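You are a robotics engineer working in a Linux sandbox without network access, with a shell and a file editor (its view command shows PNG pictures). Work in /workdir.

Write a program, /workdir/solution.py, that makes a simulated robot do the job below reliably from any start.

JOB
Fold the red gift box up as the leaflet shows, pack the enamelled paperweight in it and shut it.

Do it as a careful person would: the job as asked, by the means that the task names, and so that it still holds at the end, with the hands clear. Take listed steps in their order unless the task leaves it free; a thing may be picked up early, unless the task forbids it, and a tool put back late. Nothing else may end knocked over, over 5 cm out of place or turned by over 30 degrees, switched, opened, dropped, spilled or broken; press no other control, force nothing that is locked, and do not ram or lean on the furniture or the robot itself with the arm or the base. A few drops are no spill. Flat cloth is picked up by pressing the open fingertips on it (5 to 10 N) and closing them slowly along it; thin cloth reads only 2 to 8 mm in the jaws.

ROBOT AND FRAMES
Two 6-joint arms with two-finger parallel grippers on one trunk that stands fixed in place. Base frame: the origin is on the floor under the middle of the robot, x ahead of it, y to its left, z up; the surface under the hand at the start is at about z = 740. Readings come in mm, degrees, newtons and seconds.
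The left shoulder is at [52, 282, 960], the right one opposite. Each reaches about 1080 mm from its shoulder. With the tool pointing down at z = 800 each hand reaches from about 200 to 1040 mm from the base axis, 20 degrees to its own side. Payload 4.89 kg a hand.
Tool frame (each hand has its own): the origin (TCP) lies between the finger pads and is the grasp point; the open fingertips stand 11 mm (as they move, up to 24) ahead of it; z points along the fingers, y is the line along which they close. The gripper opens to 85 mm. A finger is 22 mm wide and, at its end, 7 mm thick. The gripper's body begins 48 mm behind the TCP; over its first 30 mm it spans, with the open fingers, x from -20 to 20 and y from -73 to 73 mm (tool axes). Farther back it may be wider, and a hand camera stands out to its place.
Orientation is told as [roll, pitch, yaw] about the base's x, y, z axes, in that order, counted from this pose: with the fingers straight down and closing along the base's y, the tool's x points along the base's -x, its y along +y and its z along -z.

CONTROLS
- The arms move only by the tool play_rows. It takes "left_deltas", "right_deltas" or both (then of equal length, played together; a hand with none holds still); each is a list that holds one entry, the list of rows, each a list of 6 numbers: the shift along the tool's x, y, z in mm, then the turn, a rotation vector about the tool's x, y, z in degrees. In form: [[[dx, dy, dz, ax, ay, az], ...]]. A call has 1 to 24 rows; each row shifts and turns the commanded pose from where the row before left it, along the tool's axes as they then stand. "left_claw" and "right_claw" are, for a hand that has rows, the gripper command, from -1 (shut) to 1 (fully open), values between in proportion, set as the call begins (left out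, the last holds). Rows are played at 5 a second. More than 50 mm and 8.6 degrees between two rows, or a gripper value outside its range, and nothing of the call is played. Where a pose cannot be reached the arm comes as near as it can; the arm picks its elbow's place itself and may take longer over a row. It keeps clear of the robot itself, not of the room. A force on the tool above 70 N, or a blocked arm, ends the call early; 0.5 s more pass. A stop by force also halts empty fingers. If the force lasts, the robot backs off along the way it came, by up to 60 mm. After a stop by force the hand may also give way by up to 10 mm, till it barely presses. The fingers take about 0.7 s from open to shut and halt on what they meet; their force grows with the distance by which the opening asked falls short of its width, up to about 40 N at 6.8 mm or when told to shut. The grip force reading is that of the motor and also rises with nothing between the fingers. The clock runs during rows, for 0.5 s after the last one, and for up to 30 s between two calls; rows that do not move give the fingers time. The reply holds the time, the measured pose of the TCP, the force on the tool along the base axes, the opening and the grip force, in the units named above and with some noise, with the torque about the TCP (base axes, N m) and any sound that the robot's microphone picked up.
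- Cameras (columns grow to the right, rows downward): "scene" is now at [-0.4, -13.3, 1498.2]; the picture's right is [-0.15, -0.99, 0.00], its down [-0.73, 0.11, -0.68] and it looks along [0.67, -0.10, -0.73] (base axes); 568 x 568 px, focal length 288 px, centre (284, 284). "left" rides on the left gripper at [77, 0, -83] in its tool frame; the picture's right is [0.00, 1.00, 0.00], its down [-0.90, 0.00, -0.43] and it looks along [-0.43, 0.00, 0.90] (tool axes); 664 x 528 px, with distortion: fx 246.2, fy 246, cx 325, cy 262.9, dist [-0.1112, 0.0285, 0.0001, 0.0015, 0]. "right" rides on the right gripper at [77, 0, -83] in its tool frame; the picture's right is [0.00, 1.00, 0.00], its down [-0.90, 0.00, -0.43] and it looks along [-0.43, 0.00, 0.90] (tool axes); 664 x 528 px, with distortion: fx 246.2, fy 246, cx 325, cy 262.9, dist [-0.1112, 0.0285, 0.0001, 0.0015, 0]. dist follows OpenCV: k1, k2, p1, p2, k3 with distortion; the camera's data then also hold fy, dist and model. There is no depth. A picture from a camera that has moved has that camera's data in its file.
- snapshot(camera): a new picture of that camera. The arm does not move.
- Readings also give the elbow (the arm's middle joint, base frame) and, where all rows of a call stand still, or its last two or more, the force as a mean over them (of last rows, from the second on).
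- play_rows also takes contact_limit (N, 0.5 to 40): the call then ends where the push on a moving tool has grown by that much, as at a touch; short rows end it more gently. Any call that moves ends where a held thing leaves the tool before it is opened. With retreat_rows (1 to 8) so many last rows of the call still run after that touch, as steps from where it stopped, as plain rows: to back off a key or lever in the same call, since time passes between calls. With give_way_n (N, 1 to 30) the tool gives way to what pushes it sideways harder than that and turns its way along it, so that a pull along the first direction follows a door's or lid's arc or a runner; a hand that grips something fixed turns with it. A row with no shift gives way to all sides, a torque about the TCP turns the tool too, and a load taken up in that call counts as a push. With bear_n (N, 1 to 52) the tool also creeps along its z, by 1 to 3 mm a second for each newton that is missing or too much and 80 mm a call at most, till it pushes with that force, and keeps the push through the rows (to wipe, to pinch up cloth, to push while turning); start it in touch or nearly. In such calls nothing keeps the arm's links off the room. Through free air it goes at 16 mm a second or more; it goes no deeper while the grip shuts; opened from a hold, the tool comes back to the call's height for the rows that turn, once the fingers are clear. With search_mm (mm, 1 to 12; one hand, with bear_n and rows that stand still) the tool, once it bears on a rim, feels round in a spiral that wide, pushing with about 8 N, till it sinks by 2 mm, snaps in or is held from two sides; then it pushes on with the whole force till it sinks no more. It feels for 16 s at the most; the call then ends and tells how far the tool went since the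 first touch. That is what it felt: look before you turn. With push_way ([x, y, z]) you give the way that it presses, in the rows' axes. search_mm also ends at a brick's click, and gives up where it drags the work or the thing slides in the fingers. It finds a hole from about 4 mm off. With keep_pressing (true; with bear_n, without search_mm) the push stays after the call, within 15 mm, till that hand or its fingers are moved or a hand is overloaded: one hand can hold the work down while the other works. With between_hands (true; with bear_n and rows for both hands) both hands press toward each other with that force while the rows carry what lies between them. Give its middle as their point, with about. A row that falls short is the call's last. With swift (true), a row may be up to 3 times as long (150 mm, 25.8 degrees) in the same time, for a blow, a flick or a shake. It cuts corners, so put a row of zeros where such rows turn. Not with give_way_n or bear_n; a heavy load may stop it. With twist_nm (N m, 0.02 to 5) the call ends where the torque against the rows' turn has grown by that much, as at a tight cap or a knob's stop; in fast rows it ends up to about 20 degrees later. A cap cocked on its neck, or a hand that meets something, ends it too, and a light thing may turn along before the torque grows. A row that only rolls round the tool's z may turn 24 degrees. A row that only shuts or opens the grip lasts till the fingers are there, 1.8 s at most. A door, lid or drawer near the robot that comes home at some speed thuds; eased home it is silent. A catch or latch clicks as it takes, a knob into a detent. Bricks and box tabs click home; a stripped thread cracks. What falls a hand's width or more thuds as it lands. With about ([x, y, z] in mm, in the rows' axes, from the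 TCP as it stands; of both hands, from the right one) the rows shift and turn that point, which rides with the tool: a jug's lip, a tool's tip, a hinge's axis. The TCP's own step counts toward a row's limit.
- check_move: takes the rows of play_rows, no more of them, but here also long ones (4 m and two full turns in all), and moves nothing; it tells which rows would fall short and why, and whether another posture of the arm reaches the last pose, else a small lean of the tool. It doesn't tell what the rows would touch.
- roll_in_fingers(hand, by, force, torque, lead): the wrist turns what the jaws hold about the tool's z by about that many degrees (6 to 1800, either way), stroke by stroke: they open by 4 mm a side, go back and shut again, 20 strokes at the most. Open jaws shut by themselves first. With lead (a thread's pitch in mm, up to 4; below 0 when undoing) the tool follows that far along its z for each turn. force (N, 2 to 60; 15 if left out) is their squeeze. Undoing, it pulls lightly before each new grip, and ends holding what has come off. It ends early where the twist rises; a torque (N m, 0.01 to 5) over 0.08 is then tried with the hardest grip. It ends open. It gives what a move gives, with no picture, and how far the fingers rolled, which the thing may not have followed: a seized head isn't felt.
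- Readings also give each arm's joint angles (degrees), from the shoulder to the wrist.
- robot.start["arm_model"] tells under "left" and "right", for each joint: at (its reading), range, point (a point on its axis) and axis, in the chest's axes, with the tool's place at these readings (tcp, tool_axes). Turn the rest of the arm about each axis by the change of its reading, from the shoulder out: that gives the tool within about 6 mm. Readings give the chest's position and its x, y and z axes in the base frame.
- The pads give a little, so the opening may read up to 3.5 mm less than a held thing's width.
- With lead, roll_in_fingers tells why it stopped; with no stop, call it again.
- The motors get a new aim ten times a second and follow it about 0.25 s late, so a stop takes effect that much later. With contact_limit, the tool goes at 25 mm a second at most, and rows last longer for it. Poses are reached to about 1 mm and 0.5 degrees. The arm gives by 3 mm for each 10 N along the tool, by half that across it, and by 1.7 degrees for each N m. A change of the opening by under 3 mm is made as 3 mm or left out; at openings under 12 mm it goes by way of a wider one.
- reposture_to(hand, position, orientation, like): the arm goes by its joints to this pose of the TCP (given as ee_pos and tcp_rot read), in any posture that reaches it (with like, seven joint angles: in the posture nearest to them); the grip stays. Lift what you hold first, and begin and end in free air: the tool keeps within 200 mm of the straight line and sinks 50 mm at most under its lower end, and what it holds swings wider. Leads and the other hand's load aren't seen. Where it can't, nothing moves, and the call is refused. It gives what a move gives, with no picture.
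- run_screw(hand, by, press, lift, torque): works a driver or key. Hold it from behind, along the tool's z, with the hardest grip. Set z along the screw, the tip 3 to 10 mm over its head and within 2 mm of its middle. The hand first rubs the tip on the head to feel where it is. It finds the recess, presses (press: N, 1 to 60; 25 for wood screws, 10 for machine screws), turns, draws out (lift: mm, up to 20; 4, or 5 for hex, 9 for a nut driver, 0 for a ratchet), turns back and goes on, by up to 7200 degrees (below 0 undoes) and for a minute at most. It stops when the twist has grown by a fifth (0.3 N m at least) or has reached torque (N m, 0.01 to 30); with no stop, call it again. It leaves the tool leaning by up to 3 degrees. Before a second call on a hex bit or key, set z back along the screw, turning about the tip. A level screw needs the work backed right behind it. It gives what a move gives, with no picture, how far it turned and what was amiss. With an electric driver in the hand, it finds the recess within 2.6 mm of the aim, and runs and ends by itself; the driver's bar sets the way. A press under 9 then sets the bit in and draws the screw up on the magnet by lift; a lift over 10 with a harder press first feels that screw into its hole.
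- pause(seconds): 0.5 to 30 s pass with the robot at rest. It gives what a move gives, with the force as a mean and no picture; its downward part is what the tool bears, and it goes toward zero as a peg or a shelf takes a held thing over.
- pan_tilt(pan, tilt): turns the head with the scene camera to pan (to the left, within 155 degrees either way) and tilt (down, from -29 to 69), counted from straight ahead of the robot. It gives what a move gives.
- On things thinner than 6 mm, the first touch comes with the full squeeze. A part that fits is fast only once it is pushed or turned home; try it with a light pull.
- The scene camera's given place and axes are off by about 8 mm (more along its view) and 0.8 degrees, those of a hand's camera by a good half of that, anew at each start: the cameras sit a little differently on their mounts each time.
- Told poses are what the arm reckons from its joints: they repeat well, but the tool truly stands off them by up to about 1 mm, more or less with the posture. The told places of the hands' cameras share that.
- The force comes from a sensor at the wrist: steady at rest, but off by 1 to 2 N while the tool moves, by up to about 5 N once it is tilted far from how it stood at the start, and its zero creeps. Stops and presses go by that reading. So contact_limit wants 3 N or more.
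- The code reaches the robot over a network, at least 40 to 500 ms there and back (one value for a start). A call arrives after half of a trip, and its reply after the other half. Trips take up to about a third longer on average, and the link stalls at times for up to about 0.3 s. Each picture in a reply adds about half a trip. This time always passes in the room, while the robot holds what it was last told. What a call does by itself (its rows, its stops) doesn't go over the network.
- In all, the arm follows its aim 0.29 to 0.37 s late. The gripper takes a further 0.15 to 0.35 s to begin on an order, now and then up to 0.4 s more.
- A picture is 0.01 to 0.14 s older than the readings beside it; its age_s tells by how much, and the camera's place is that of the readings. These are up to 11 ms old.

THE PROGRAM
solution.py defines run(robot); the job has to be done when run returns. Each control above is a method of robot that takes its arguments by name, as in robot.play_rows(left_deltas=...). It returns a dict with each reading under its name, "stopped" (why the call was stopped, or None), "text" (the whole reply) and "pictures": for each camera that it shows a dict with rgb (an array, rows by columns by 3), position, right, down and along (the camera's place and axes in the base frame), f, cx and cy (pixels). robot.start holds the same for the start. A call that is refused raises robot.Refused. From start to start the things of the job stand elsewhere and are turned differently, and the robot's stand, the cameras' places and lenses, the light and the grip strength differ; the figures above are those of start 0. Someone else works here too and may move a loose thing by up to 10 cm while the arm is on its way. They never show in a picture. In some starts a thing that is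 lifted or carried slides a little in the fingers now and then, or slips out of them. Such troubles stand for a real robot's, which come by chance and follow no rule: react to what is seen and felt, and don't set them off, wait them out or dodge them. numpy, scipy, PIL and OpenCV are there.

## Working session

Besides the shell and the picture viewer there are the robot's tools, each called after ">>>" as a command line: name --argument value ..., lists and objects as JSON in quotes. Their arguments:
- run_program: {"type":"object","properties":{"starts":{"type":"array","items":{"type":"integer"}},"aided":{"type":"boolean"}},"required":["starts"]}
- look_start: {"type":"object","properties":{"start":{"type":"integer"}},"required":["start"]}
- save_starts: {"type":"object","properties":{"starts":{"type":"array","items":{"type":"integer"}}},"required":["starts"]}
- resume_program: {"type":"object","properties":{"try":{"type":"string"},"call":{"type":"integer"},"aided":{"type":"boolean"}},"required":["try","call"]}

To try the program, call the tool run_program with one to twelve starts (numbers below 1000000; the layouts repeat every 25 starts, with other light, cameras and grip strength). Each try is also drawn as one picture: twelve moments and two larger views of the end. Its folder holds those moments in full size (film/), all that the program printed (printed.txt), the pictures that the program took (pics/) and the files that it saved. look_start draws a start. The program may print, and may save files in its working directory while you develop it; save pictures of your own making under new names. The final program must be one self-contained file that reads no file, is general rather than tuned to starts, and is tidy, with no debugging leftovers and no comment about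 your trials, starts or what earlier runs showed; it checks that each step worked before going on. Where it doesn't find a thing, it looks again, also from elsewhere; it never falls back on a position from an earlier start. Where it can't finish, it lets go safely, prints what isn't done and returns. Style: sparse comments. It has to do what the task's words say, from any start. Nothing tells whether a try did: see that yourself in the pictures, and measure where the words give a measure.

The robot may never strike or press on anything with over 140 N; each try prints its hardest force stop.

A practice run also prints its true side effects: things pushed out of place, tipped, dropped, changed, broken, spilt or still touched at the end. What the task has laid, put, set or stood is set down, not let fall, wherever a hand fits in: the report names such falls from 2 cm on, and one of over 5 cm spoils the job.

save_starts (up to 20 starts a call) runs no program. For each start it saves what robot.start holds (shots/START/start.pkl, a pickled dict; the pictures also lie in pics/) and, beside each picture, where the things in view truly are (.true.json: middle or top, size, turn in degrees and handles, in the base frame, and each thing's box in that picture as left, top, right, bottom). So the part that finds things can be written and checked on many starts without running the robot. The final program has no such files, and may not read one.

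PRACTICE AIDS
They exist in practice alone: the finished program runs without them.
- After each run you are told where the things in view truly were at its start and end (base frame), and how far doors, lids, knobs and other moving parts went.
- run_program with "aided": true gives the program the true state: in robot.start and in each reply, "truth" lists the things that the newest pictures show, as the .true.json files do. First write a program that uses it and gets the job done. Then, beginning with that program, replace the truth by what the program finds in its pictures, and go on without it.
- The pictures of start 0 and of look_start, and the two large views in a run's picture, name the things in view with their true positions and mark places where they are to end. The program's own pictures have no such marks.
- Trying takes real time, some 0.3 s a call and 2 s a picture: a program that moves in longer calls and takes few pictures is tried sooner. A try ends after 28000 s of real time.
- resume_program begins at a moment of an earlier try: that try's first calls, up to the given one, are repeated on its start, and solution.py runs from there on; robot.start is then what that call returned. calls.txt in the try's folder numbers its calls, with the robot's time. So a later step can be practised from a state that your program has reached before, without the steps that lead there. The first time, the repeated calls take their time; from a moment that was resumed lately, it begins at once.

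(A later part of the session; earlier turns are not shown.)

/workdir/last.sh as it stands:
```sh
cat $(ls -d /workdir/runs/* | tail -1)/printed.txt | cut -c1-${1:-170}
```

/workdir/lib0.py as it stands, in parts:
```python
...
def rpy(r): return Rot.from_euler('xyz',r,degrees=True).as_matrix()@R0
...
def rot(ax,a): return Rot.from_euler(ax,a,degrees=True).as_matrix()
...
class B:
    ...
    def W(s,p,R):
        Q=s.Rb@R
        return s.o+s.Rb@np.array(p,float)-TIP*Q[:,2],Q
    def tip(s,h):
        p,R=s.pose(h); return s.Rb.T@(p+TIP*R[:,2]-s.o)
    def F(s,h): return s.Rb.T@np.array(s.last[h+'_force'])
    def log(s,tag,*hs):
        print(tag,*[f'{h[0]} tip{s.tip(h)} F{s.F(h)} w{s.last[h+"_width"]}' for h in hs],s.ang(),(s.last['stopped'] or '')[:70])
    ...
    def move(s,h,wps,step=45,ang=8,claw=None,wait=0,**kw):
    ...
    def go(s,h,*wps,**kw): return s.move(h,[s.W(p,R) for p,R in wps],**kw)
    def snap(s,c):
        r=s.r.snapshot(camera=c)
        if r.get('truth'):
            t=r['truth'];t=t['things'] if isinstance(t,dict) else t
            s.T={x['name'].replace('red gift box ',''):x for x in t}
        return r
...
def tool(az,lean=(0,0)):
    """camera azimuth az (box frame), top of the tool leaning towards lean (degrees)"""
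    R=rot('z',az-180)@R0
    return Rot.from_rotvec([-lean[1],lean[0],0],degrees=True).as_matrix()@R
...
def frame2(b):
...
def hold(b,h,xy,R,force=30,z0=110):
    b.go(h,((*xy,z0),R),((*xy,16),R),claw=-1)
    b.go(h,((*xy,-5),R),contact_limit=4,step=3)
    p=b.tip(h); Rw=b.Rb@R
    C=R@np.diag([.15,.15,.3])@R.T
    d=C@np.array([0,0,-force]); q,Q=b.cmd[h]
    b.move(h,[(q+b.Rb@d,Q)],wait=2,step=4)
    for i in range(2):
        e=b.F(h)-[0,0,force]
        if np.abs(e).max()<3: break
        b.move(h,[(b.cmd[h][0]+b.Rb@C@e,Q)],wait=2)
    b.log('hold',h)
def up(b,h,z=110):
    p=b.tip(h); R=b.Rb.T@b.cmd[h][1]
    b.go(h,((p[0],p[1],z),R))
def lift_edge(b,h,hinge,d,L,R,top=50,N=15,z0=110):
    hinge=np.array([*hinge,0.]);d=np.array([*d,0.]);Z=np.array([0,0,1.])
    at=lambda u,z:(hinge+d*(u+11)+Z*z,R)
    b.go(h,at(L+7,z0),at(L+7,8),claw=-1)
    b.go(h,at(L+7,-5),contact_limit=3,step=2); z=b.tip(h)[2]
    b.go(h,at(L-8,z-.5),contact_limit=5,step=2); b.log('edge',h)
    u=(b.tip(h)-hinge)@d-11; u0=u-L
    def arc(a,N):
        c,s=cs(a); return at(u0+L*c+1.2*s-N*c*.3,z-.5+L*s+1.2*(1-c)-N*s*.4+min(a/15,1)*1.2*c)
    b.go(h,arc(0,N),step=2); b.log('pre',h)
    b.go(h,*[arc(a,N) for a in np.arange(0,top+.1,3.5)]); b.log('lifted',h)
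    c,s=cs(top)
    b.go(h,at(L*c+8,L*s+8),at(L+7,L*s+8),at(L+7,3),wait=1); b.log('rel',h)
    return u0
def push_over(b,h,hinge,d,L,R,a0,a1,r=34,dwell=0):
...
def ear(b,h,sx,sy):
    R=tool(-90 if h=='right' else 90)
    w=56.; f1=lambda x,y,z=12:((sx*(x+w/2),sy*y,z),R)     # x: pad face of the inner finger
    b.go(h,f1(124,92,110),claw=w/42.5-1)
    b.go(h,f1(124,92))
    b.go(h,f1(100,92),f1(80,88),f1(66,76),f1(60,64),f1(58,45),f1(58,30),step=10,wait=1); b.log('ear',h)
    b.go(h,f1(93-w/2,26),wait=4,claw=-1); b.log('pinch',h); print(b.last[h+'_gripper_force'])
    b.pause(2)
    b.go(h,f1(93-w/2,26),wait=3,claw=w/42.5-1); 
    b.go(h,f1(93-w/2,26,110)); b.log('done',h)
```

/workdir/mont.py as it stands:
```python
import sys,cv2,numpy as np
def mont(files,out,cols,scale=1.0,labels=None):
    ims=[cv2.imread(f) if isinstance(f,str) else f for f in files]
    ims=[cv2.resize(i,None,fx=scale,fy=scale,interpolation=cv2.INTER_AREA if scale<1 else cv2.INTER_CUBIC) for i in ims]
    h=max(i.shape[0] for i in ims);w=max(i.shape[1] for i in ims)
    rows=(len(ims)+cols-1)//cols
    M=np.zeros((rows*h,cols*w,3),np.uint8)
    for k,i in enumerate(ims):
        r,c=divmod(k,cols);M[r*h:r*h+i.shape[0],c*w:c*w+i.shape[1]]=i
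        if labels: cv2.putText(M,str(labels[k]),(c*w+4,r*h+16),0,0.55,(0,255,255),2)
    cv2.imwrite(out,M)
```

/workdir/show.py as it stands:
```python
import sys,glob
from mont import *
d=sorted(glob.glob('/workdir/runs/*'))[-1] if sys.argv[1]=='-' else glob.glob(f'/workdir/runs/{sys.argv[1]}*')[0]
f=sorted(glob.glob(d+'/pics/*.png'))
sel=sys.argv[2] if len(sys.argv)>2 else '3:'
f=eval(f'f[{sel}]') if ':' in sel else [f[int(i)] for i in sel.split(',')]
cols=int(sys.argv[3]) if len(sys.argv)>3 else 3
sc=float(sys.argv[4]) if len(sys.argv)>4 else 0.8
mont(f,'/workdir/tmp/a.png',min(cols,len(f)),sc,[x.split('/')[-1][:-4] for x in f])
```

View /workdir/tmp/a.png

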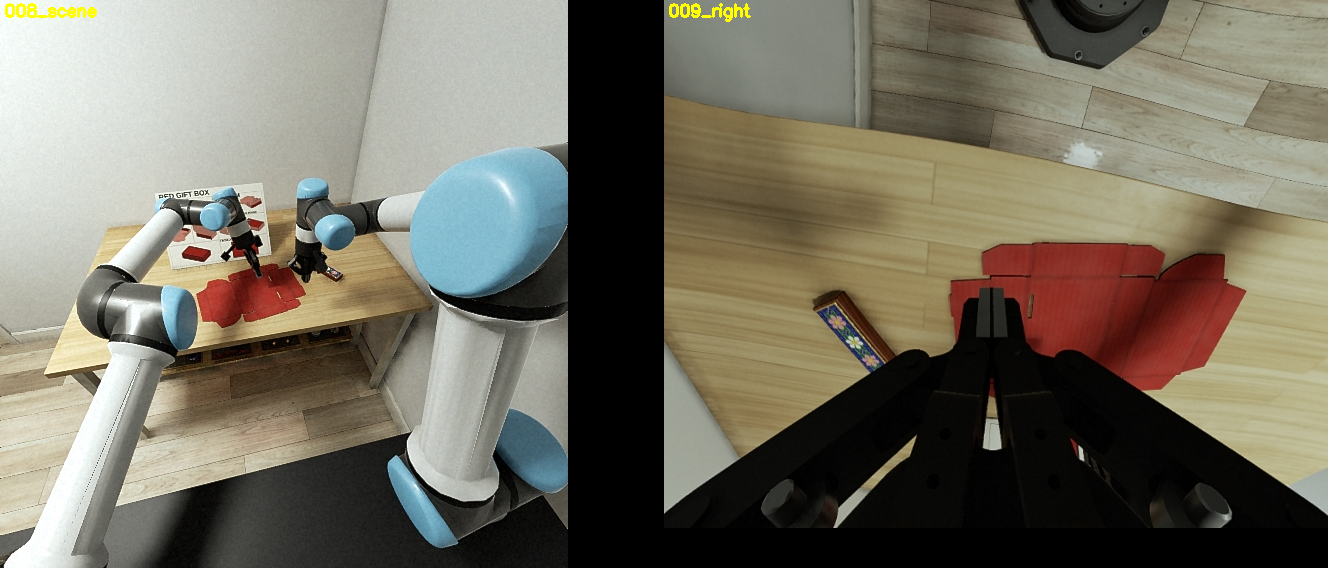

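>>> run_program --starts '[11]' --aided true

```text
start 11: the program ran to its end; ended at 15 s after 8 calls; force stops 0; side effects: gift is still touched; picture: runs/012_start11/film.png
truly, at the start (base frame, mm): red gift box middle [495.0, 101.0, 741.0], turned -11.0 degrees; enamelled paperweight middle [499.0, -238.0, 751.0], turned 11.0 degrees; red gift box inside top [496.0, 102.0, 743.0], turned -11.0 degrees; red gift box right back ear middle [621.0, 156.0, 741.0], turned to 0.0 degrees (shut 90.0, open 0.0); red gift box back wall middle [510.0, 178.0, 741.0], turned to -0.0 degrees (shut 90.0, open 0.0); red gift box right lid wing middle [625.0, 233.0, 741.0], turned to 0.0 degrees (shut 90.0, open 0.0); red gift box right side middle [607.0, 80.0, 741.0], turned to 0.0 degrees (shut 90.0, open 0.0); red gift box lid middle [523.0, 249.0, 741.0], turned to -0.0 degrees (shut 90.0, open 0.0); red gift box lid flap middle [536.0, 317.0, 741.0], turned to 0.0 degrees (shut 90.0, open 0.0); red gift box right front ear middle [592.0, 1.0, 741.0], turned to -0.0 degrees (shut 90.0, open 0.0); red gift box front wall middle [481.0, 24.0, 741.0], turned to -0.0 degrees (shut 90.0, open 0.0); red gift box left back ear middle [399.0, 198.0, 741.0], turned to 0.0 degrees (shut 90.0, open 0.0); red gift box left lid wing middle [423.0, 271.0, 741.0], turned to 0.0 degrees (shut 90.0, open 0.0); red gift box wall top middle [476.0, -1.0, 741.0], turned to -0.0 degrees (shut 90.0, open 0.0); red gift box left side middle [384.0, 122.0, 741.0], turned to 0.0 degrees (shut 90.0, open 0.0); red gift box inner wall middle [472.0, -25.0, 741.0], turned to -0.0 degrees (shut 90.0, open 0.0)
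truly, at the end (base frame, mm): red gift box middle [495.0, 101.0, 741.0], turned -11.0 degrees; enamelled paperweight middle [499.0, -238.0, 751.0], turned 11.0 degrees; red gift box inside top [496.0, 102.0, 743.0], turned -11.0 degrees; red gift box back wall middle [510.0, 178.0, 741.0], turned to 0.1 degrees (shut 90.0, open 0.0); red gift box front wall middle [481.0, 24.0, 741.0], turned to -0.0 degrees (shut 90.0, open 0.0); red gift box right side middle [607.0, 80.0, 741.0], turned to 0.1 degrees (shut 90.0, open 0.0); red gift box wall top middle [476.0, -1.0, 742.0], turned to -0.0 degrees (shut 90.0, open 0.0); red gift box right back ear middle [621.0, 156.0, 741.0], turned to 0.1 degrees (shut 90.0, open 0.0); red gift box right front ear middle [592.0, 1.0, 742.0], turned to -0.0 degrees (shut 90.0, open 0.0); red gift box left side middle [384.0, 122.0, 741.0], turned to 0.1 degrees (shut 90.0, open 0.0); red gift box inner wall middle [472.0, -25.0, 742.0], turned to -0.0 degrees (shut 90.0, open 0.0); red gift box lid middle [523.0, 249.0, 742.0], turned to -0.0 degrees (shut 90.0, open 0.0); red gift box left back ear middle [399.0, 198.0, 741.0], turned to 0.1 degrees (shut 90.0, open 0.0); red gift box left front ear middle [370.0, 43.0, 742.0], turned to -0.0 degrees (shut 90.0, open 0.0); red gift box right lid wing middle [625.0, 233.0, 742.0], turned to -0.0 degrees (shut 90.0, open 0.0); red gift box left lid wing middle [423.0, 271.0, 742.0], turned to -0.0 degrees (shut 90.0, open 0.0)
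truly, parts that move: red gift box right back ear turns from 90 (shut) to 0 (open) degrees: 0 at the start, 0 to 0.1 on the way, 0.1 at the end; red gift box back wall turns from 90 (shut) to 0 (open) degrees: -0 at the start, -0 to 0.1 on the way, 0.1 at the end; red gift box right lid wing turns from 90 (shut) to 0 (open) degrees: 0 at the start, 0 to 0 on the way, -0 at the end; red gift box right side turns from 90 (shut) to 0 (open) degrees: 0 at the start, 0 to 0.1 on the way, 0.1 at the end; red gift box lid turns from 90 (shut) to 0 (open) degrees: -0 at the start, -0 to -0 on the way, -0 at the end; red gift box lid flap turns from 90 (shut) to 0 (open) degrees: 0 at the start, 0 to 0 on the way, 0 at the end; red gift box right front ear turns from 90 (shut) to 0 (open) degrees: -0 at the start, -0 to -0 on the way, -0 at the end; red gift box front wall turns from 90 (shut) to 0 (open) degrees: -0 at the start, -0 to -0 on the way, -0 at the end
[495.2 100.8 740. ] -10.85054607195721
hold l tip[10.3 -0.6  5.2] F[ 0.7  2.5 28.2] w0.0  | [495.0, 101.0, 741.0] -11.0 t0 
clock: 13.9
left_ee_pos: [516.0, 101.1, 766.4]
left_tcp_rot: [-25.4, -11.5, -98.2]
left_force: [1.2, 2.3, 28.2]
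left_mean force: [1.19, 2.41, 28.12]
left_ft_torque: [0.27, 0.11, -0.03]
left_width: 0.0
left_gripper_force: 25.2
left_joint angles: [15.0, 36.8, 0.0, 98.5, 110.7, 76.7, -88.6]
left_elbow: [304.1, 346.9, 1300.0]
right_ee_pos: [318.7, 32.4, 914.3]
right_tcp_rot: [0.1, -0.1, -10.8]
right_force: [-0.2, -0.2, -0.7]
right_mean force: [-0.03, -0.17, -0.56]
right_ft_torque: [0.04, -0.03, 0.0]
right_width: 0.0
right_gripper_force: 22.9
right_joint angles: [45.4, 10.9, 0.0, 113.5, 124.5, 90.1, 56.2]
right_elbow: [111.0, -357.9, 1377.1]
left joints allow a turn about the tool's z of: [80.0, -260.0]
chest position: [-0.4, 0.1, 960.1]
chest axes: [[1.0, 0.0, 0.0004], [0.0, 1.0, 0.0], [-0.0004, 0.0, 1.0]]
head pan, tilt: [-11.7, 56.0]
```

```bash
cd /workdir; cat > exp.py <<'E'
def run(robot):
    b=B(robot); frame2(b); print(b.o,b.yaw)
    b.go('right',((-160,-100,150),tool(180)),claw=-1)
    hold(b,'left',(10,0),tool(90,(20,15)))
    R=tool(180)
    lift_edge(b,'right',(-91.5,0),(-1,0),43.3,R)
    push_over(b,'right',(-91.5,0),(-1,0),43.3,R,20,135,dwell=5)
    b.snap('right');b.snap('left');b.snap('scene')
    up(b,'right')
    ear(b,'right',-1,-1); b.snap('right')
    ear(b,'right',-1,1); b.snap('right'); b.snap('left'); b.log('end')
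E
cat lib0.py exp.py > solution.py
```

```text
(no output)
```

>>> run_program --starts '[11]' --aided true

```text
start 11: the program ran to its end; ended at 73 s after 35 calls; force stops 0; side effects: gift is still touched; picture: runs/013_start11/film.png
truly, at the start (base frame, mm): red gift box middle [495.0, 101.0, 741.0], turned -11.0 degrees; enamelled paperweight middle [499.0, -238.0, 751.0], turned 11.0 degrees; red gift box inside top [496.0, 102.0, 743.0], turned -11.0 degrees; red gift box right back ear middle [621.0, 156.0, 741.0], turned to 0.0 degrees (shut 90.0, open 0.0); red gift box back wall middle [510.0, 178.0, 741.0], turned to -0.0 degrees (shut 90.0, open 0.0); red gift box right lid wing middle [625.0, 233.0, 741.0], turned to 0.0 degrees (shut 90.0, open 0.0); red gift box right side middle [607.0, 80.0, 741.0], turned to 0.0 degrees (shut 90.0, open 0.0); red gift box lid middle [523.0, 249.0, 741.0], turned to -0.0 degrees (shut 90.0, open 0.0); red gift box lid flap middle [536.0, 317.0, 741.0], turned to 0.0 degrees (shut 90.0, open 0.0); red gift box right front ear middle [592.0, 1.0, 741.0], turned to -0.0 degrees (shut 90.0, open 0.0); red gift box front wall middle [481.0, 24.0, 741.0], turned to -0.0 degrees (shut 90.0, open 0.0); red gift box left back ear middle [399.0, 198.0, 741.0], turned to 0.0 degrees (shut 90.0, open 0.0); red gift box left lid wing middle [423.0, 271.0, 741.0], turned to 0.0 degrees (shut 90.0, open 0.0); red gift box wall top middle [476.0, -1.0, 741.0], turned to -0.0 degrees (shut 90.0, open 0.0); red gift box left side middle [384.0, 122.0, 741.0], turned to 0.0 degrees (shut 90.0, open 0.0); red gift box inner wall middle [472.0, -25.0, 741.0], turned to -0.0 degrees (shut 90.0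, open 0.0)
truly, at the end (base frame, mm): red gift box middle [497.0, 100.0, 741.0], turned -11.0 degrees; enamelled paperweight middle [499.0, -238.0, 751.0], turned 11.0 degrees; red gift box inside top [497.0, 102.0, 743.0], turned -11.0 degrees; red gift box back wall middle [511.0, 177.0, 741.0], turned to 0.0 degrees (shut 90.0, open 0.0); red gift box front wall middle [482.0, 23.0, 741.0], turned to -0.0 degrees (shut 90.0, open 0.0); red gift box right side middle [608.0, 80.0, 742.0], turned to 0.1 degrees (shut 90.0, open 0.0); red gift box wall top middle [478.0, -1.0, 742.0], turned to -0.0 degrees (shut 90.0, open 0.0); red gift box right back ear middle [622.0, 156.0, 742.0], turned to 0.1 degrees (shut 90.0, open 0.0); red gift box left back ear middle [400.0, 197.0, 742.0], turned to 0.1 degrees (shut 90.0, open 0.0); red gift box right front ear middle [593.0, 1.0, 742.0], turned to 0.0 degrees (shut 90.0, open 0.0); red gift box left side middle [385.0, 121.0, 742.0], turned to 1.1 degrees (shut 90.0, open 0.0); red gift box inner wall middle [473.0, -25.0, 741.0], turned to -0.0 degrees (shut 90.0, open 0.0); red gift box lid middle [524.0, 249.0, 741.0], turned to -0.0 degrees (shut 90.0, open 0.0); red gift box left lid wing middle [424.0, 270.0, 742.0], turned to 0.0 degrees (shut 90.0, open 0.0); red gift box left front ear middle [371.0, 42.0, 742.0], turned to 0.0 degrees (shut 90.0, open 0.0); red gift box right lid wing middle [626.0, 233.0, 742.0], turned to 0.0 degrees (shut 90.0, open 0.0)
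truly, parts that move: red gift box right back ear turns from 90 (shut) to 0 (open) degrees: 0 at the start, 0 to 0.1 on the way, 0.1 at the end; red gift box back wall turns from 90 (shut) to 0 (open) degrees: -0 at the start, -0 to 0.1 on the way, 0 at the end; red gift box right lid wing turns from 90 (shut) to 0 (open) degrees: 0 at the start, 0 to 0 on the way, 0 at the end; red gift box right side turns from 90 (shut) to 0 (open) degrees: 0 at the start, 0 to 0.1 on the way, 0.1 at the end; red gift box lid turns from 90 (shut) to 0 (open) degrees: -0 at the start, -0 to -0 on the way, -0 at the end; red gift box lid flap turns from 90 (shut) to 0 (open) degrees: 0 at the start, 0 to 0 on the way, 0 at the end; red gift box right front ear turns from 90 (shut) to 0 (open) degrees: -0 at the start, -0 to -0 on the way, 0 at the end; red gift box front wall turns from 90 (shut) to 0 (open) degrees: -0 at the start, -0 to -0 on the way, -0 at the end
[495.2 100.8 740. ] -10.85054607195721
hold l tip[10.6 -0.4  5.5] F[-1.4  2.2 28.6] w0.0  | [495.0, 101.0, 741.0] -11.0 t0 
edge r tip[-148.5    0.5    0.1] F[ 0.5  0.3 -0.2] w0.0  | [495.0, 101.0, 741.0] -11.0 t0 stopped in row 4 (right hand): the force on the tool changed by as muc
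pre r tip[-145.    -0.4    0.1] F[-2.5 -0.1  2.5] w0.0  | [496.0, 101.0, 741.0] -11.0 t0 
lifted r tip[-131.7   -0.8   28.2] F[-0.1  0.3 -1.1] w0.0 ls=1 | [497.0, 100.0, 741.0] -11.0 t0 
rel r tip[-153.    -0.4    2.2] F[ 0.5  0.4 -0.6] w0.0 ls=1 | [497.0, 100.0, 741.0] -11.0 t0 
over r tip[-79.5  -0.9  25.4] F[ 0.1  0.4 -0.3] w0.0 ls=1 | [497.0, 100.0, 741.0] -11.0 t0 
back r tip[-124.3   -1.2   29.3] F[ 0.   0.3 -0.4] w0.0 ls=1 | [497.0, 100.0, 741.0] -11.0 t0 
ear r tip[-86.  -30.6  11.1] F[ 0.2 -0.3  0.3] w56.0 ls=1 | [497.0, 100.0, 741.0] -11.0 t0 
pinch r tip[-93.5 -26.7  11.5] F[ 0.8  0.6 -0.6] w0.0 ls=1 | [497.0, 100.0, 741.0] -11.0 t0 
24.6
done r tip[-93.5 -27.1 109. ] F[ 0.3  0.1 -0.2] w56.0 ls=1 | [497.0, 100.0, 741.0] -11.0 t0 
TEXT ['right hand out of reach, approached as far as the arm can: row 8 (row 8: the arm would meet the other arm; short by 6.0 mm and 0.0 degrees)']
ear r tip[-98.3  79.   11.7] F[ 0.2  0.6 -0.2] w56.0 ls=1 | [497.0, 100.0, 741.0] -11.0 t0 
pinch r tip[-105.5   74.8   11.5] F[ 0.8  0.9 -0.6] w0.0 ls=1 | [497.0, 100.0, 741.0] -11.0 t0 
22.5
done r tip[-105.3   74.8  109.3] F[ 0.3  0.2 -0.6] w56.8 ls=1 | [497.0, 100.0, 741.0] -11.0 t0 
end ls=1 | [497.0, 100.0, 741.0] -11.0 t0
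```

```bash
cd /workdir; python3 - <<'E'
s=open('lib0.py').read()
s=s.replace("""    b.go(h,at(L-8,z-.5),contact_limit=5,step=2); b.log('edge',h)
    u=(b.tip(h)-hinge)@d-11; u0=u-L
""","""    u=L-2
    for i in range(4):
        b.go(h,at(u,z-.3),step=3,wait=2); f=b.F(h)@d; b.log(' pre',h)
        if abs(f-N)<3: break
        u-=np.clip((N-f)*.3,-3,3.5)
    u0=u+N*.3-L
""").replace("""    b.go(h,arc(0,N),step=2); b.log('pre',h)
""","")
s+='''
def drag(b,h,o,yaw,at=(0,0),force=12,az=None):
    frame2(b); turn=(yaw-b.yaw+180)%360-180
    az=180-b.yaw-turn/2
    R=tool(az)
    b.go(h,((*at,130),R),claw=1); b.go(h,((*at,0),R)); b.go(h,((*at,-20),R),contact_limit=4,step=3)
    p=b.tip(h); p[2]-=force*.3
    b.go(h,(p,R),wait=2); b.log('press',h)
    o0,y0=b.o.copy(),b.yaw; wps=[]
    for t in np.linspace(0,1,int(max(abs(turn)/6,np.linalg.norm(np.array(o)-o0[:2])/20))+2)[1:]:
        b.o[:2]=o0[:2]+t*(np.array(o)-o0[:2]); b.Rb=rot('z',y0+t*turn); wps.append(b.W(p,R))
    b.move(h,wps,wait=1); b.log('dragged',h)
    up(b,h,130); frame2(b)
def park(b,h):
    up(b,h,130); s=1 if h=='left' else -1
    b.move(h,[([b.o[0]-30,b.o[1]+s*260,960],rpy([0,0,0]))])
'''
open('lib0.py','w').write(s)
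E
cat > exp.py <<'E'
def run(robot):
    b=B(robot); frame2(b)
    drag(b,'left',(500,20),-90)
    for sx,w,h in ((1,'right','left'),(-1,'left','right')):
        az=0 if sx>0 else 180
        b.go(w,((sx*160,0,150),tool(az)),claw=-1)
        hold(b,h,(-sx*10,0),tool(az+180,(-sx*22,0)))
        R=tool(az)
        lift_edge(b,w,(sx*91.5,0),(sx,0),43.3,R)
        push_over(b,w,(sx*91.5,0),(sx,0),43.3,R,20,135,dwell=5)
        up(b,w); frame2(b)
        ear(b,w,sx,-1); ear(b,w,sx,1); b.snap(w); b.snap(h)
        up(b,w,130); up(b,h,130); frame2(b)
        b.go(h,((-sx*170,0,150),tool(az+180)))
    b.snap('scene'); b.log('end')
E
sed -i "s/R=tool(-90 if h=='right' else 90)/R=tool(-90)/" lib0.py
cat lib0.py exp.py > solution.py
```

```text
(no output)
```

>>> run_program --starts '[11]' --aided true

```text
start 11: the program ran to its end; ended at 177 s after 81 calls; force stops 0; side effects: none; picture: runs/014_start11/film.png
truly, at the start (base frame, mm): red gift box middle [495.0, 101.0, 741.0], turned -11.0 degrees; enamelled paperweight middle [499.0, -238.0, 751.0], turned 11.0 degrees; red gift box inside top [496.0, 102.0, 743.0], turned -11.0 degrees; red gift box right back ear middle [621.0, 156.0, 741.0], turned to 0.0 degrees (shut 90.0, open 0.0); red gift box back wall middle [510.0, 178.0, 741.0], turned to -0.0 degrees (shut 90.0, open 0.0); red gift box right lid wing middle [625.0, 233.0, 741.0], turned to 0.0 degrees (shut 90.0, open 0.0); red gift box right side middle [607.0, 80.0, 741.0], turned to 0.0 degrees (shut 90.0, open 0.0); red gift box lid middle [523.0, 249.0, 741.0], turned to -0.0 degrees (shut 90.0, open 0.0); red gift box lid flap middle [536.0, 317.0, 741.0], turned to 0.0 degrees (shut 90.0, open 0.0); red gift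 box right front ear middle [592.0, 1.0, 741.0], turned to -0.0 degrees (shut 90.0, open 0.0); red gift box front wall middle [481.0, 24.0, 741.0], turned to -0.0 degrees (shut 90.0, open 0.0); red gift box left back ear middle [399.0, 198.0, 741.0], turned to 0.0 degrees (shut 90.0, open 0.0); red gift box left lid wing middle [423.0, 271.0, 741.0], turned to 0.0 degrees (shut 90.0, open 0.0); red gift box wall top middle [476.0, -1.0, 741.0], turned to -0.0 degrees (shut 90.0, open 0.0); red gift box left side middle [384.0, 122.0, 741.0], turned to 0.0 degrees (shut 90.0, open 0.0); red gift box inner wall middle [472.0, -25.0, 741.0], turned to -0.0 degrees (shut 90.0, open 0.0)
truly, at the end (base frame, mm): red gift box middle [504.0, 70.0, 741.0], turned -23.0 degrees; enamelled paperweight middle [499.0, -238.0, 751.0], turned 11.0 degrees; red gift box inside top [504.0, 72.0, 743.0], turned -23.0 degrees; red gift box left side middle [400.0, 115.0, 742.0], turned to 0.3 degrees (shut 90.0, open 0.0); red gift box left back ear middle [430.0, 186.0, 742.0], turned to 0.3 degrees (shut 90.0, open 0.0); red gift box right side middle [608.0, 26.0, 742.0], turned to 0.8 degrees (shut 90.0, open 0.0); red gift box back wall middle [534.0, 142.0, 742.0], turned to 0.1 degrees (shut 90.0, open 0.0); red gift box left front ear middle [368.0, 41.0, 742.0], turned to 0.0 degrees (shut 90.0, open 0.0); red gift box right back ear middle [638.0, 97.0, 742.0], turned to 0.2 degrees (shut 90.0, open 0.0); red gift box right front ear middle [576.0, -48.0, 742.0], turned to 0.0 degrees (shut 90.0, open 0.0); red gift box left lid wing middle [470.0, 252.0, 742.0], turned to 0.1 degrees (shut 90.0, open 0.0); red gift box front wall middle [473.0, -2.0, 742.0], turned to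 0.0 degrees (shut 90.0, open 0.0); box leaflet middle [872.0, 4.0, 873.0], turned -91.0 degrees; red gift box lid middle [563.0, 209.0, 742.0], turned to -0.1 degrees (shut 90.0, open 0.0); red gift box wall top middle [463.0, -25.0, 742.0], turned to 0.2 degrees (shut 90.0, open 0.0); red gift box inner wall middle [454.0, -47.0, 742.0], turned to 0.1 degrees (shut 90.0, open 0.0)
truly, parts that move: red gift box right back ear turns from 90 (shut) to 0 (open) degrees: 0 at the start, 0 to 0.2 on the way, 0.2 at the end; red gift box back wall turns from 90 (shut) to 0 (open) degrees: -0 at the start, -0 to 0.1 on the way, 0.1 at the end; red gift box right lid wing turns from 90 (shut) to 0 (open) degrees: 0 at the start, 0 to 0 on the way, 0 at the end; red gift box right side turns from 90 (shut) to 0 (open) degrees: 0 at the start, 0 to 0.9 on the way, 0.8 at the end; red gift box lid turns from 90 (shut) to 0 (open) degrees: -0 at the start, -0.1 to -0 on the way, -0.1 at the end; red gift box lid flap turns from 90 (shut) to 0 (open) degrees: 0 at the start, 0 to 0 on the way, 0 at the end; red gift box right front ear turns from 90 (shut) to 0 (open) degrees: -0 at the start, -0 to -0 on the way, 0 at the end; red gift box front wall turns from 90 (shut) to 0 (open) degrees: -0 at the start, -0 to -0 on the way, 0 at the end
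F[ 3.4 -0.1  2.1] w0.0  | [511.0, 66.0, 741.0] -23.0 t0 
 pre r tip[136.    0.4   0. ] F[ 3.7 -0.4  1.9] w0.0  | [508.0, 68.0, 741.0] -23.0 t0 
lifted r tip[117.8   0.8  28.6] F[ 1.1  0.5 -0.4] w0.0 rs=1 | [504.0, 70.0, 741.0] -23.0 t0 
rel r tip[153.6  -0.1   2.5] F[-0.   0.6  0. ] w0.0 rs=1 | [504.0, 70.0, 741.0] -23.0 t0 
over r tip[80.   0.5 25.8] F[ 0.5  1.  -0.2] w0.0 rs=1 | [504.0, 70.0, 741.0] -23.0 t0 
back r tip[124.9   0.7  29.7] F[-0.3  0.4 -0.5] w0.0 rs=1 | [504.0, 70.0, 741.0] -23.0 t0 
ear r tip[ 86.3 -29.8  11.3] F[-0.2  0.7  0.4] w55.7 rs=1 | [504.0, 70.0, 741.0] -23.0 t0 
pinch r tip[ 93.3 -26.   11.9] F[-0.3  0.3 -0.5] w0.0 rs=1 | [504.0, 70.0, 741.0] -23.0 t0 
22.3
done r tip[ 93.  -25.9 109.3] F[ 0.3  0.5 -0.5] w56.0 rs=1 | [504.0, 70.0, 741.0] -23.0 t0 
ear r tip[86.6 30.3 11.2] F[ 0.4  1.1 -1.1] w56.0 rs=1 | [504.0, 70.0, 741.0] -23.0 t0 
pinch r tip[93.  26.1 11.2] F[-0.5 -0.1 -0.4] w0.0 rs=1 | [504.0, 70.0, 741.0] -23.0 t0 
22.2
done r tip[ 93.4  26.4 109.5] F[ 0.7  0.5 -0.9] w56.3 rs=1 | [504.0, 70.0, 741.0] -23.0 t0 
hold r tip[10.1 -0.1  6.4] F[ 0.9 -4.  27.1] w0.0 rs=1 | [504.0, 70.0, 741.0] -23.0 t0 
 pre l tip[-142.8   -0.8   14. ] F[ 0.  -0.5  0.6] w0.0 rs=1 | [504.0, 70.0, 741.0] -23.0 t0 
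 pre l tip[-139.6   -0.2   14.4] F[-0.2 -0.7  0.3] w0.0 rs=1 | [504.0, 70.0, 741.0] -23.0 t0 
 pre l tip[-136.2   -0.4   14.1] F[-0.4 -0.2  0.5] w0.0 rs=1 | [504.0, 70.0, 741.0] -23.0 t0 
 pre l tip[-132.4   -0.3   13.6] F[-0.5  0.1  0.6] w0.0 rs=1 | [504.0, 70.0, 741.0] -23.0 t0 
lifted l tip[-116.4   -0.4   43.7] F[-0.2 -0.3  0.2] w0.0 rs=1 | [504.0, 70.0, 741.0] -23.0 t0 
rel l tip[-152.    -0.8   12.6] F[-0.3  0.1  0.4] w0.0 rs=1 | [504.0, 70.0, 741.0] -23.0 t0 
over l tip[-78.5  -0.4  36.7] F[-0.1 -0.2  1. ] w0.0 rs=1 | [504.0, 70.0, 741.0] -23.0 t0 
back l tip[-123.8   -0.6   40. ] F[ 0.1 -0.4  0.5] w0.0 rs=1 | [504.0, 70.0, 741.0] -23.0 t0 
ear l tip[-83.7 -30.8  21.9] F[-0.3 -0.3  0. ] w56.3 rs=1 | [504.0, 70.0, 741.0] -23.0 t0 
pinch l tip[-91.2 -26.8  21.3] F[-0.1 -0.7 -0.2] w0.0 rs=1 | [504.0, 70.0, 741.0] -23.0 t0 
22.8
done l tip[-91.9 -26.3 119.9] F[ 0.1 -0.6  0. ] w56.0 rs=1 | [504.0, 70.0, 741.0] -23.0 t0 
ear l tip[-84.   29.3  21.7] F[-0.6 -0.2  0.3] w56.0 rs=1 | [504.0, 70.0, 741.0] -23.0 t0 
pinch l tip[-90.7  25.7  21.5] F[ 0.2 -0.2  0.1] w0.0 rs=1 | [504.0, 70.0, 741.0] -23.0 t0 
23.3
done l tip[-91.9  25.8 119.5] F[-0.5 -0.3  0.4] w56.3 rs=1 | [504.0, 70.0, 741.0] -23.0 t0 
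end rs=1 | [504.0, 70.0, 741.0] -23.0 t0
```

```bash
cd /workdir; ./last.sh 150 | head -24; python3 show.py - 3: 3 .9
```

```text
press l tip[  0.1  -0.4 -10.8] F[-1.9  1.  10.2] w85.7  | [495.0, 101.0, 741.0] -11.0 t0 
dragged l tip[ -0.5   0.4 -11.1] F[-2.7 -0.9  8.3] w86.0  | [517.0, 64.0, 741.0] -22.0 t0 
hold l tip[-9.4 -0.   6.5] F[-5.   0.3 26.3] w0.0  | [517.0, 64.0, 741.0] -22.0 t0 
 pre r tip[144.9   0.6   0.2] F[3.9 1.1 1.4] w0.0  | [517.0, 64.0, 741.0] -22.0 t0 
 pre r tip[141.7   0.9   0.1] F[4.  0.2 2.3] w0.0  | [514.0, 65.0, 741.0] -23.0 t0 
 pre r tip[139.1   0.1   0.2] F[ 3.4 -0.1  2.1] w0.0  | [511.0, 66.0, 741.0] -23.0 t0 
 pre r tip[136.    0.4   0. ] F[ 3.7 -0.4  1.9] w0.0  | [508.0, 68.0, 741.0] -23.0 t0 
lifted r tip[117.8   0.8  28.6] F[ 1.1  0.5 -0.4] w0.0 rs=1 | [504.0, 70.0, 741.0] -23.0 t0 
rel r tip[153.6  -0.1   2.5] F[-0.   0.6  0. ] w0.0 rs=1 | [504.0, 70.0, 741.0] -23.0 t0 
over r tip[80.   0.5 25.8] F[ 0.5  1.  -0.2] w0.0 rs=1 | [504.0, 70.0, 741.0] -23.0 t0 
back r tip[124.9   0.7  29.7] F[-0.3  0.4 -0.5] w0.0 rs=1 | [504.0, 70.0, 741.0] -23.0 t0 
ear r tip[ 86.3 -29.8  11.3] F[-0.2  0.7  0.4] w55.7 rs=1 | [504.0, 70.0, 741.0] -23.0 t0 
pinch r tip[ 93.3 -26.   11.9] F[-0.3  0.3 -0.5] w0.0 rs=1 | [504.0, 70.0, 741.0] -23.0 t0 
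22.3
done r tip[ 93.  -25.9 109.3] F[ 0.3  0.5 -0.5] w56.0 rs=1 | [504.0, 70.0, 741.0] -23.0 t0 
ear r tip[86.6 30.3 11.2] F[ 0.4  1.1 -1.1] w56.0 rs=1 | [504.0, 70.0, 741.0] -23.0 t0 
pinch r tip[93.  26.1 11.2] F[-0.5 -0.1 -0.4] w0.0 rs=1 | [504.0, 70.0, 741.0] -23.0 t0 
22.2
done r tip[ 93.4  26.4 109.5] F[ 0.7  0.5 -0.9] w56.3 rs=1 | [504.0, 70.0, 741.0] -23.0 t0 
hold r tip[10.1 -0.1  6.4] F[ 0.9 -4.  27.1] w0.0 rs=1 | [504.0, 70.0, 741.0] -23.0 t0 
 pre l tip[-142.8   -0.8   14. ] F[ 0.  -0.5  0.6] w0.0 rs=1 | [504.0, 70.0, 741.0] -23.0 t0 
 pre l tip[-139.6   -0.2   14.4] F[-0.2 -0.7  0.3] w0.0 rs=1 | [504.0, 70.0, 741.0] -23.0 t0 
 pre l tip[-136.2   -0.4   14.1] F[-0.4 -0.2  0.5] w0.0 rs=1 | [504.0, 70.0, 741.0] -23.0 t0 
 pre l tip[-132.4   -0.3   13.6] F[-0.5  0.1  0.6] w0.0 rs=1 | [504.0, 70.0, 741.0] -23.0 t0 
```

View /workdir/tmp/a.png

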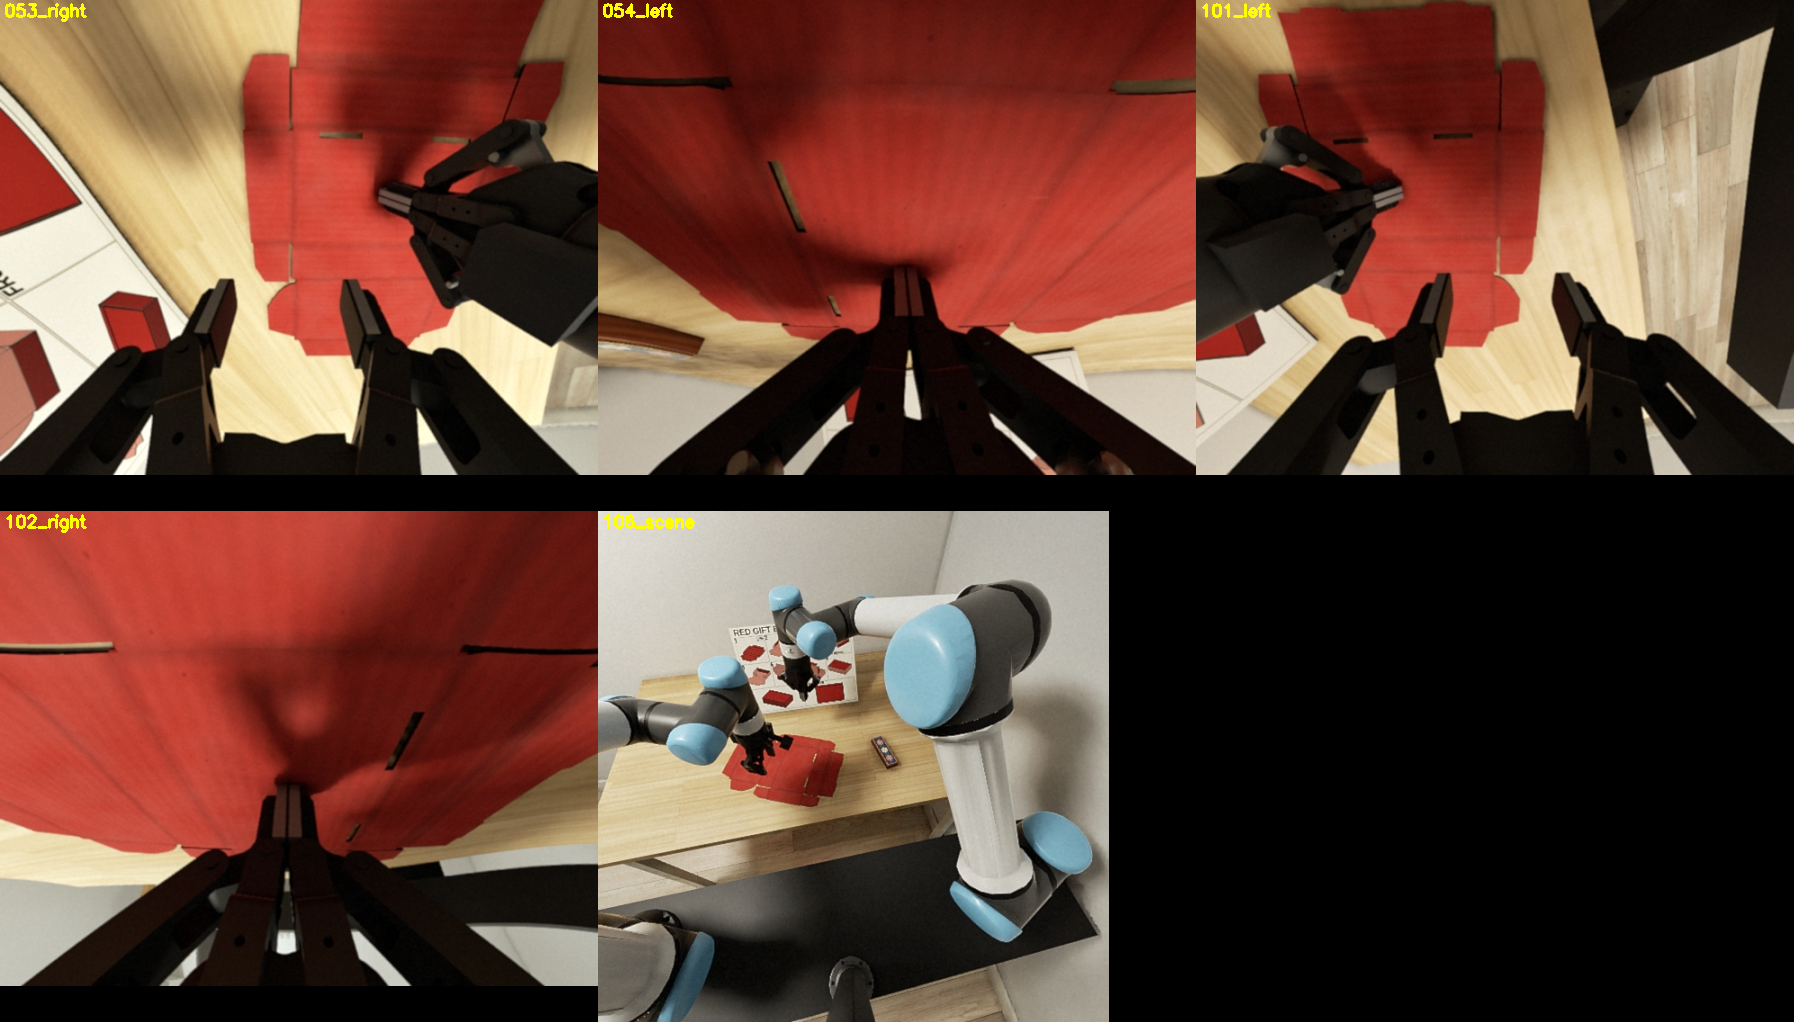

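```bash
cd /workdir; python3 - <<'E'
s=open('lib0.py').read()
a=s.index("    p=b.tip(h); Rw=b.Rb@R\n"); e=s.index("    b.log('hold',h)")
s=s[:a]+"    b.move(h,[],wait=3,bear_n=force,keep_pressing=True,push_way=list(map(float,(b.Rb@R).T@[0,0,-1])))\n"+s[e:]
s=s.replace("    b.go(h,((*xy,-5),R),contact_limit=4,step=3)\n","    b.go(h,((*xy,6),R),step=4)\n")
s=s.replace("    b.go(h,at(L+7,-5),contact_limit=3,step=2); z=b.tip(h)[2]\n","    b.go(h,at(L+7,-2),step=3,wait=2); z=b.tip(h)[2]; b.log(' table',h)\n")
s=s.replace("if abs(f-N)<3: break","if abs(f-N)<3: break\n        if i==3: raise SystemExit")
open('lib0.py','w').write(s)
E
cat > exp.py <<'E'
def run(robot):
    b=B(robot); frame2(b)
    b.go('right',((160,-60,150),tool(-90)),claw=-1)
    hold(b,'left',(-10,0),tool(120,(-18,18)))
    R=tool(-20)
    R=tool(0)
    lift_edge(b,'right',(91.5,0),(1,0),43.3,R)
    push_over(b,'right',(91.5,0),(1,0),43.3,R,20,135,dwell=5); b.log('h','left')
    up(b,'right'); frame2(b)
    ear(b,'right',1,-1); ear(b,'right',1,1); b.snap('right')
    up(b,'left',130); b.go('left',((-170,60,150),tool(180)))
    hold(b,'right',(10,0),tool(-90,(12,-22)))
    R=tool(180)
    lift_edge(b,'left',(-91.5,0),(-1,0),43.3,R)
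    push_over(b,'left',(-91.5,0),(-1,0),43.3,R,20,135,dwell=5)
    up(b,'left'); frame2(b)
    ear(b,'left',-1,-1); ear(b,'left',-1,1); b.snap('left')
    b.snap('scene'); b.log('end')
E
sed -i "s/    R=tool(-90)$/    R=tool(-90 if h=='right' else 90)/" lib0.py
cat lib0.py exp.py > solution.py
```

```text
(no output)
```

>>> run_program --starts '[11]' --aided true

```text
start 11: the program ran to its end; ended at 95 s after 40 calls; force stops 2, the hardest at 70 N; side effects: gift is still touched; gift left side is still touched; picture: runs/015_start11/film.png
truly, at the start (base frame, mm): red gift box middle [495.0, 101.0, 741.0], turned -11.0 degrees; enamelled paperweight middle [499.0, -238.0, 751.0], turned 11.0 degrees; red gift box inside top [496.0, 102.0, 743.0], turned -11.0 degrees; red gift box right back ear middle [621.0, 156.0, 741.0], turned to 0.0 degrees (shut 90.0, open 0.0); red gift box back wall middle [510.0, 178.0, 741.0], turned to -0.0 degrees (shut 90.0, open 0.0); red gift box right lid wing middle [625.0, 233.0, 741.0], turned to 0.0 degrees (shut 90.0, open 0.0); red gift box right side middle [607.0, 80.0, 741.0], turned to 0.0 degrees (shut 90.0, open 0.0); red gift box lid middle [523.0, 249.0, 741.0], turned to -0.0 degrees (shut 90.0, open 0.0); red gift box lid flap middle [536.0, 317.0, 741.0], turned to 0.0 degrees (shut 90.0, open 0.0); red gift box right front ear middle [592.0, 1.0, 741.0], turned to -0.0 degrees (shut 90.0, open 0.0); red gift box front wall middle [481.0, 24.0, 741.0], turned to -0.0 degrees (shut 90.0, open 0.0); red gift box left back ear middle [399.0, 198.0, 741.0], turned to 0.0 degrees (shut 90.0, open 0.0); red gift box left lid wing middle [423.0, 271.0, 741.0], turned to 0.0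 degrees (shut 90.0, open 0.0); red gift box wall top middle [476.0, -1.0, 741.0], turned to -0.0 degrees (shut 90.0, open 0.0); red gift box left side middle [384.0, 122.0, 741.0], turned to 0.0 degrees (shut 90.0, open 0.0); red gift box inner wall middle [472.0, -25.0, 741.0], turned to -0.0 degrees (shut 90.0, open 0.0)
truly, at the end (base frame, mm): red gift box middle [507.0, 99.0, 741.0], turned -11.0 degrees; enamelled paperweight middle [499.0, -238.0, 751.0], turned 11.0 degrees; red gift box inside top [507.0, 101.0, 743.0], turned -11.0 degrees; red gift box left side middle [395.0, 120.0, 742.0], turned to 0.0 degrees (shut 90.0, open 0.0); red gift box front wall middle [492.0, 22.0, 742.0], turned to 0.0 degrees (shut 90.0, open 0.0); red gift box right front ear middle [571.0, 38.0, 771.0], turned to 99.4 degrees (shut 90.0, open 0.0); red gift box left back ear middle [410.0, 196.0, 742.0], turned to 0.1 degrees (shut 90.0, open 0.0); red gift box left front ear middle [381.0, 41.0, 742.0], turned to 0.0 degrees (shut 90.0, open 0.0); red gift box back wall middle [521.0, 176.0, 742.0], turned to 0.0 degrees (shut 90.0, open 0.0); red gift box right back ear middle [592.0, 134.0, 770.0], turned to 99.1 degrees (shut 90.0, open 0.0); red gift box right side middle [605.0, 81.0, 762.0], turned to 68.1 degrees (shut 90.0, open 0.0); red gift box wall top middle [488.0, -2.0, 742.0], turned to -0.0 degrees (shut 90.0, open 0.0); red gift box inner wall middle [483.0, -26.0, 742.0], turned to -0.0 degrees (shut 90.0, open 0.0); red gift box left lid wing middle [434.0, 269.0, 742.0], turned to 0.0 degrees (shut 90.0, open 0.0); red gift box lid middle [534.0, 248.0, 742.0], turned to -0.0 degrees (shut 90.0, open 0.0); red gift box right lid wing middle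 [636.0, 232.0, 742.0], turned to 0.0 degrees (shut 90.0, open 0.0)
truly, parts that move: red gift box right back ear turns from 90 (shut) to 0 (open) degrees: 0 at the start, -0.2 to 172.1 on the way, 99.1 at the end; red gift box back wall turns from 90 (shut) to 0 (open) degrees: -0 at the start, -0 to 0.1 on the way, 0 at the end; red gift box right lid wing turns from 90 (shut) to 0 (open) degrees: 0 at the start, 0 to 0 on the way, 0 at the end; red gift box right side turns from 90 (shut) to 0 (open) degrees: 0 at the start, 0 to 133.8 on the way, 68.1 at the end; red gift box lid turns from 90 (shut) to 0 (open) degrees: -0 at the start, -0.1 to -0 on the way, -0 at the end; red gift box lid flap turns from 90 (shut) to 0 (open) degrees: 0 at the start, 0 to 0 on the way, 0 at the end; red gift box right front ear turns from 90 (shut) to 0 (open) degrees: -0 at the start, -0 to 172.1 on the way, 99.4 at the end; red gift box front wall turns from 90 (shut) to 0 (open) degrees: -0 at the start, -0 to -0 on the way, 0 at the end
 t0 
 pre r tip[145.3   0.3   1.8] F[12.8  2.3 -0.6] w0.0 rs=2 | [495.0, 101.0, 741.0] -11.0 t0 
lifted r tip[131.5  -0.   32.7] F[9.4 0.3 4.4] w0.0 rs=47 | [495.0, 101.0, 741.0] -11.0 t0 
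rel r tip[152.6  -0.    3.5] F[-0.2  0.6 -0.5] w0.0 rs=19 | [495.0, 101.0, 741.0] -11.0 t0 
over r tip[78.9  0.5 27.7] F[1.8 0.8 1. ] w0.0 rs=134 | [495.0, 101.0, 741.0] -11.0 t0 
back r tip[123.7  -0.2  30.7] F[ 0.8 -0.3 -0.7] w0.0 rs=78 | [495.0, 101.0, 741.0] -11.0 t0 
h l tip[-9.7 -0.6  6.7] F[-4.6 -0.8 31.5] w0.0 rs=78 | [495.0, 101.0, 741.0] -11.0 t0 
ear r tip[ 85.3 -30.5  13. ] F[-0.2 -0.  -0.5] w56.3 rfe=134 rs=79 | [496.0, 101.0, 741.0] -11.0 t0 
pinch r tip[ 89.3 -25.9  12.3] F[-7.5 -0.1 -0.5] w8.1 rfe=172 rs=89 | [496.0, 101.0, 741.0] -11.0 t0 
31.1
done r tip[ 92.8 -26.2 110.9] F[-0.  -0.4 -0.9] w56.0 rfe=100 rs=72 | [496.0, 101.0, 741.0] -11.0 t0 
ear r tip[86.1 30.2 13.1] F[-0.7  0.5 -0.4] w56.0 rbe=135 rs=78 rfe=100 | [496.0, 101.0, 741.0] -11.0 t0 
pinch r tip[89.6 26.4 11.7] F[-7.4  1.9 -0.3] w8.4 rbe=172 rs=89 rfe=100 | [496.0, 101.0, 741.0] -11.0 t0 
30.3
done r tip[ 93.2  26.3 110.8] F[-0.3  0.5 -1. ] w55.7 rbe=99 rfe=100 rs=68 | [496.0, 100.0, 741.0] -11.0 t0 
hold r tip[10.3 -0.2  6.8] F[-8.7 -5.1 30. ] w0.0 rfe=100 rs=68 rbe=99 | [496.0, 101.0, 741.0] -11.0 t0 
 table l tip[-153.6   -0.3   -0.3] F[-9.8  4.4 35.6] w0.0 rfe=100 rs=68 rbe=99 | [496.0, 101.0, 741.0] -11.0 t0 
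STOP stopped in row 6 (left hand): the force on the tool passed its limit at 70 N (the readings are from after the stop); the commanded pose is now the measured one
TEXT ['stops so far: 1, the hardest at 70 N']
 pre l tip[-147.3   -0.6   -0.1] F[-2.1  0.9  7.2] w0.0 rfe=100 rs=68 rbe=99 | [497.0, 101.0, 741.0] -11.0 t0 stopped in row 6 (left hand): the force on the tool passed its limit a
STOP stopped in row 4 (left hand): the force on the tool passed its limit at 70 N (the readings are from after the stop); the commanded pose is now the measured one
TEXT ['stops so far: 2, the hardest at 70 N']
 pre l tip[-143.    -0.3    0. ] F[-0.6 -0.1  1.2] w0.0 rfe=100 rs=68 rbe=99 | [498.0, 100.0, 741.0] -11.0 t0 stopped in row 4 (left hand): the force on the tool passed its limit a
TEXT ['stops so far: 2, the hardest at 70 N']
 pre l tip[-138.8   -0.3    0.1] F[-2.6 -0.1  3.3] w0.0 rfe=100 rbe=99 rs=68 | [502.0, 100.0, 741.0] -10.0 t0 
TEXT ['stops so far: 2, the hardest at 70 N']
 pre l tip[-134.     0.5    0. ] F[-1.9  1.8  4.2] w0.0 rfe=99 rbe=99 rs=68 | [507.0, 99.0, 741.0] -11.0 t0
```

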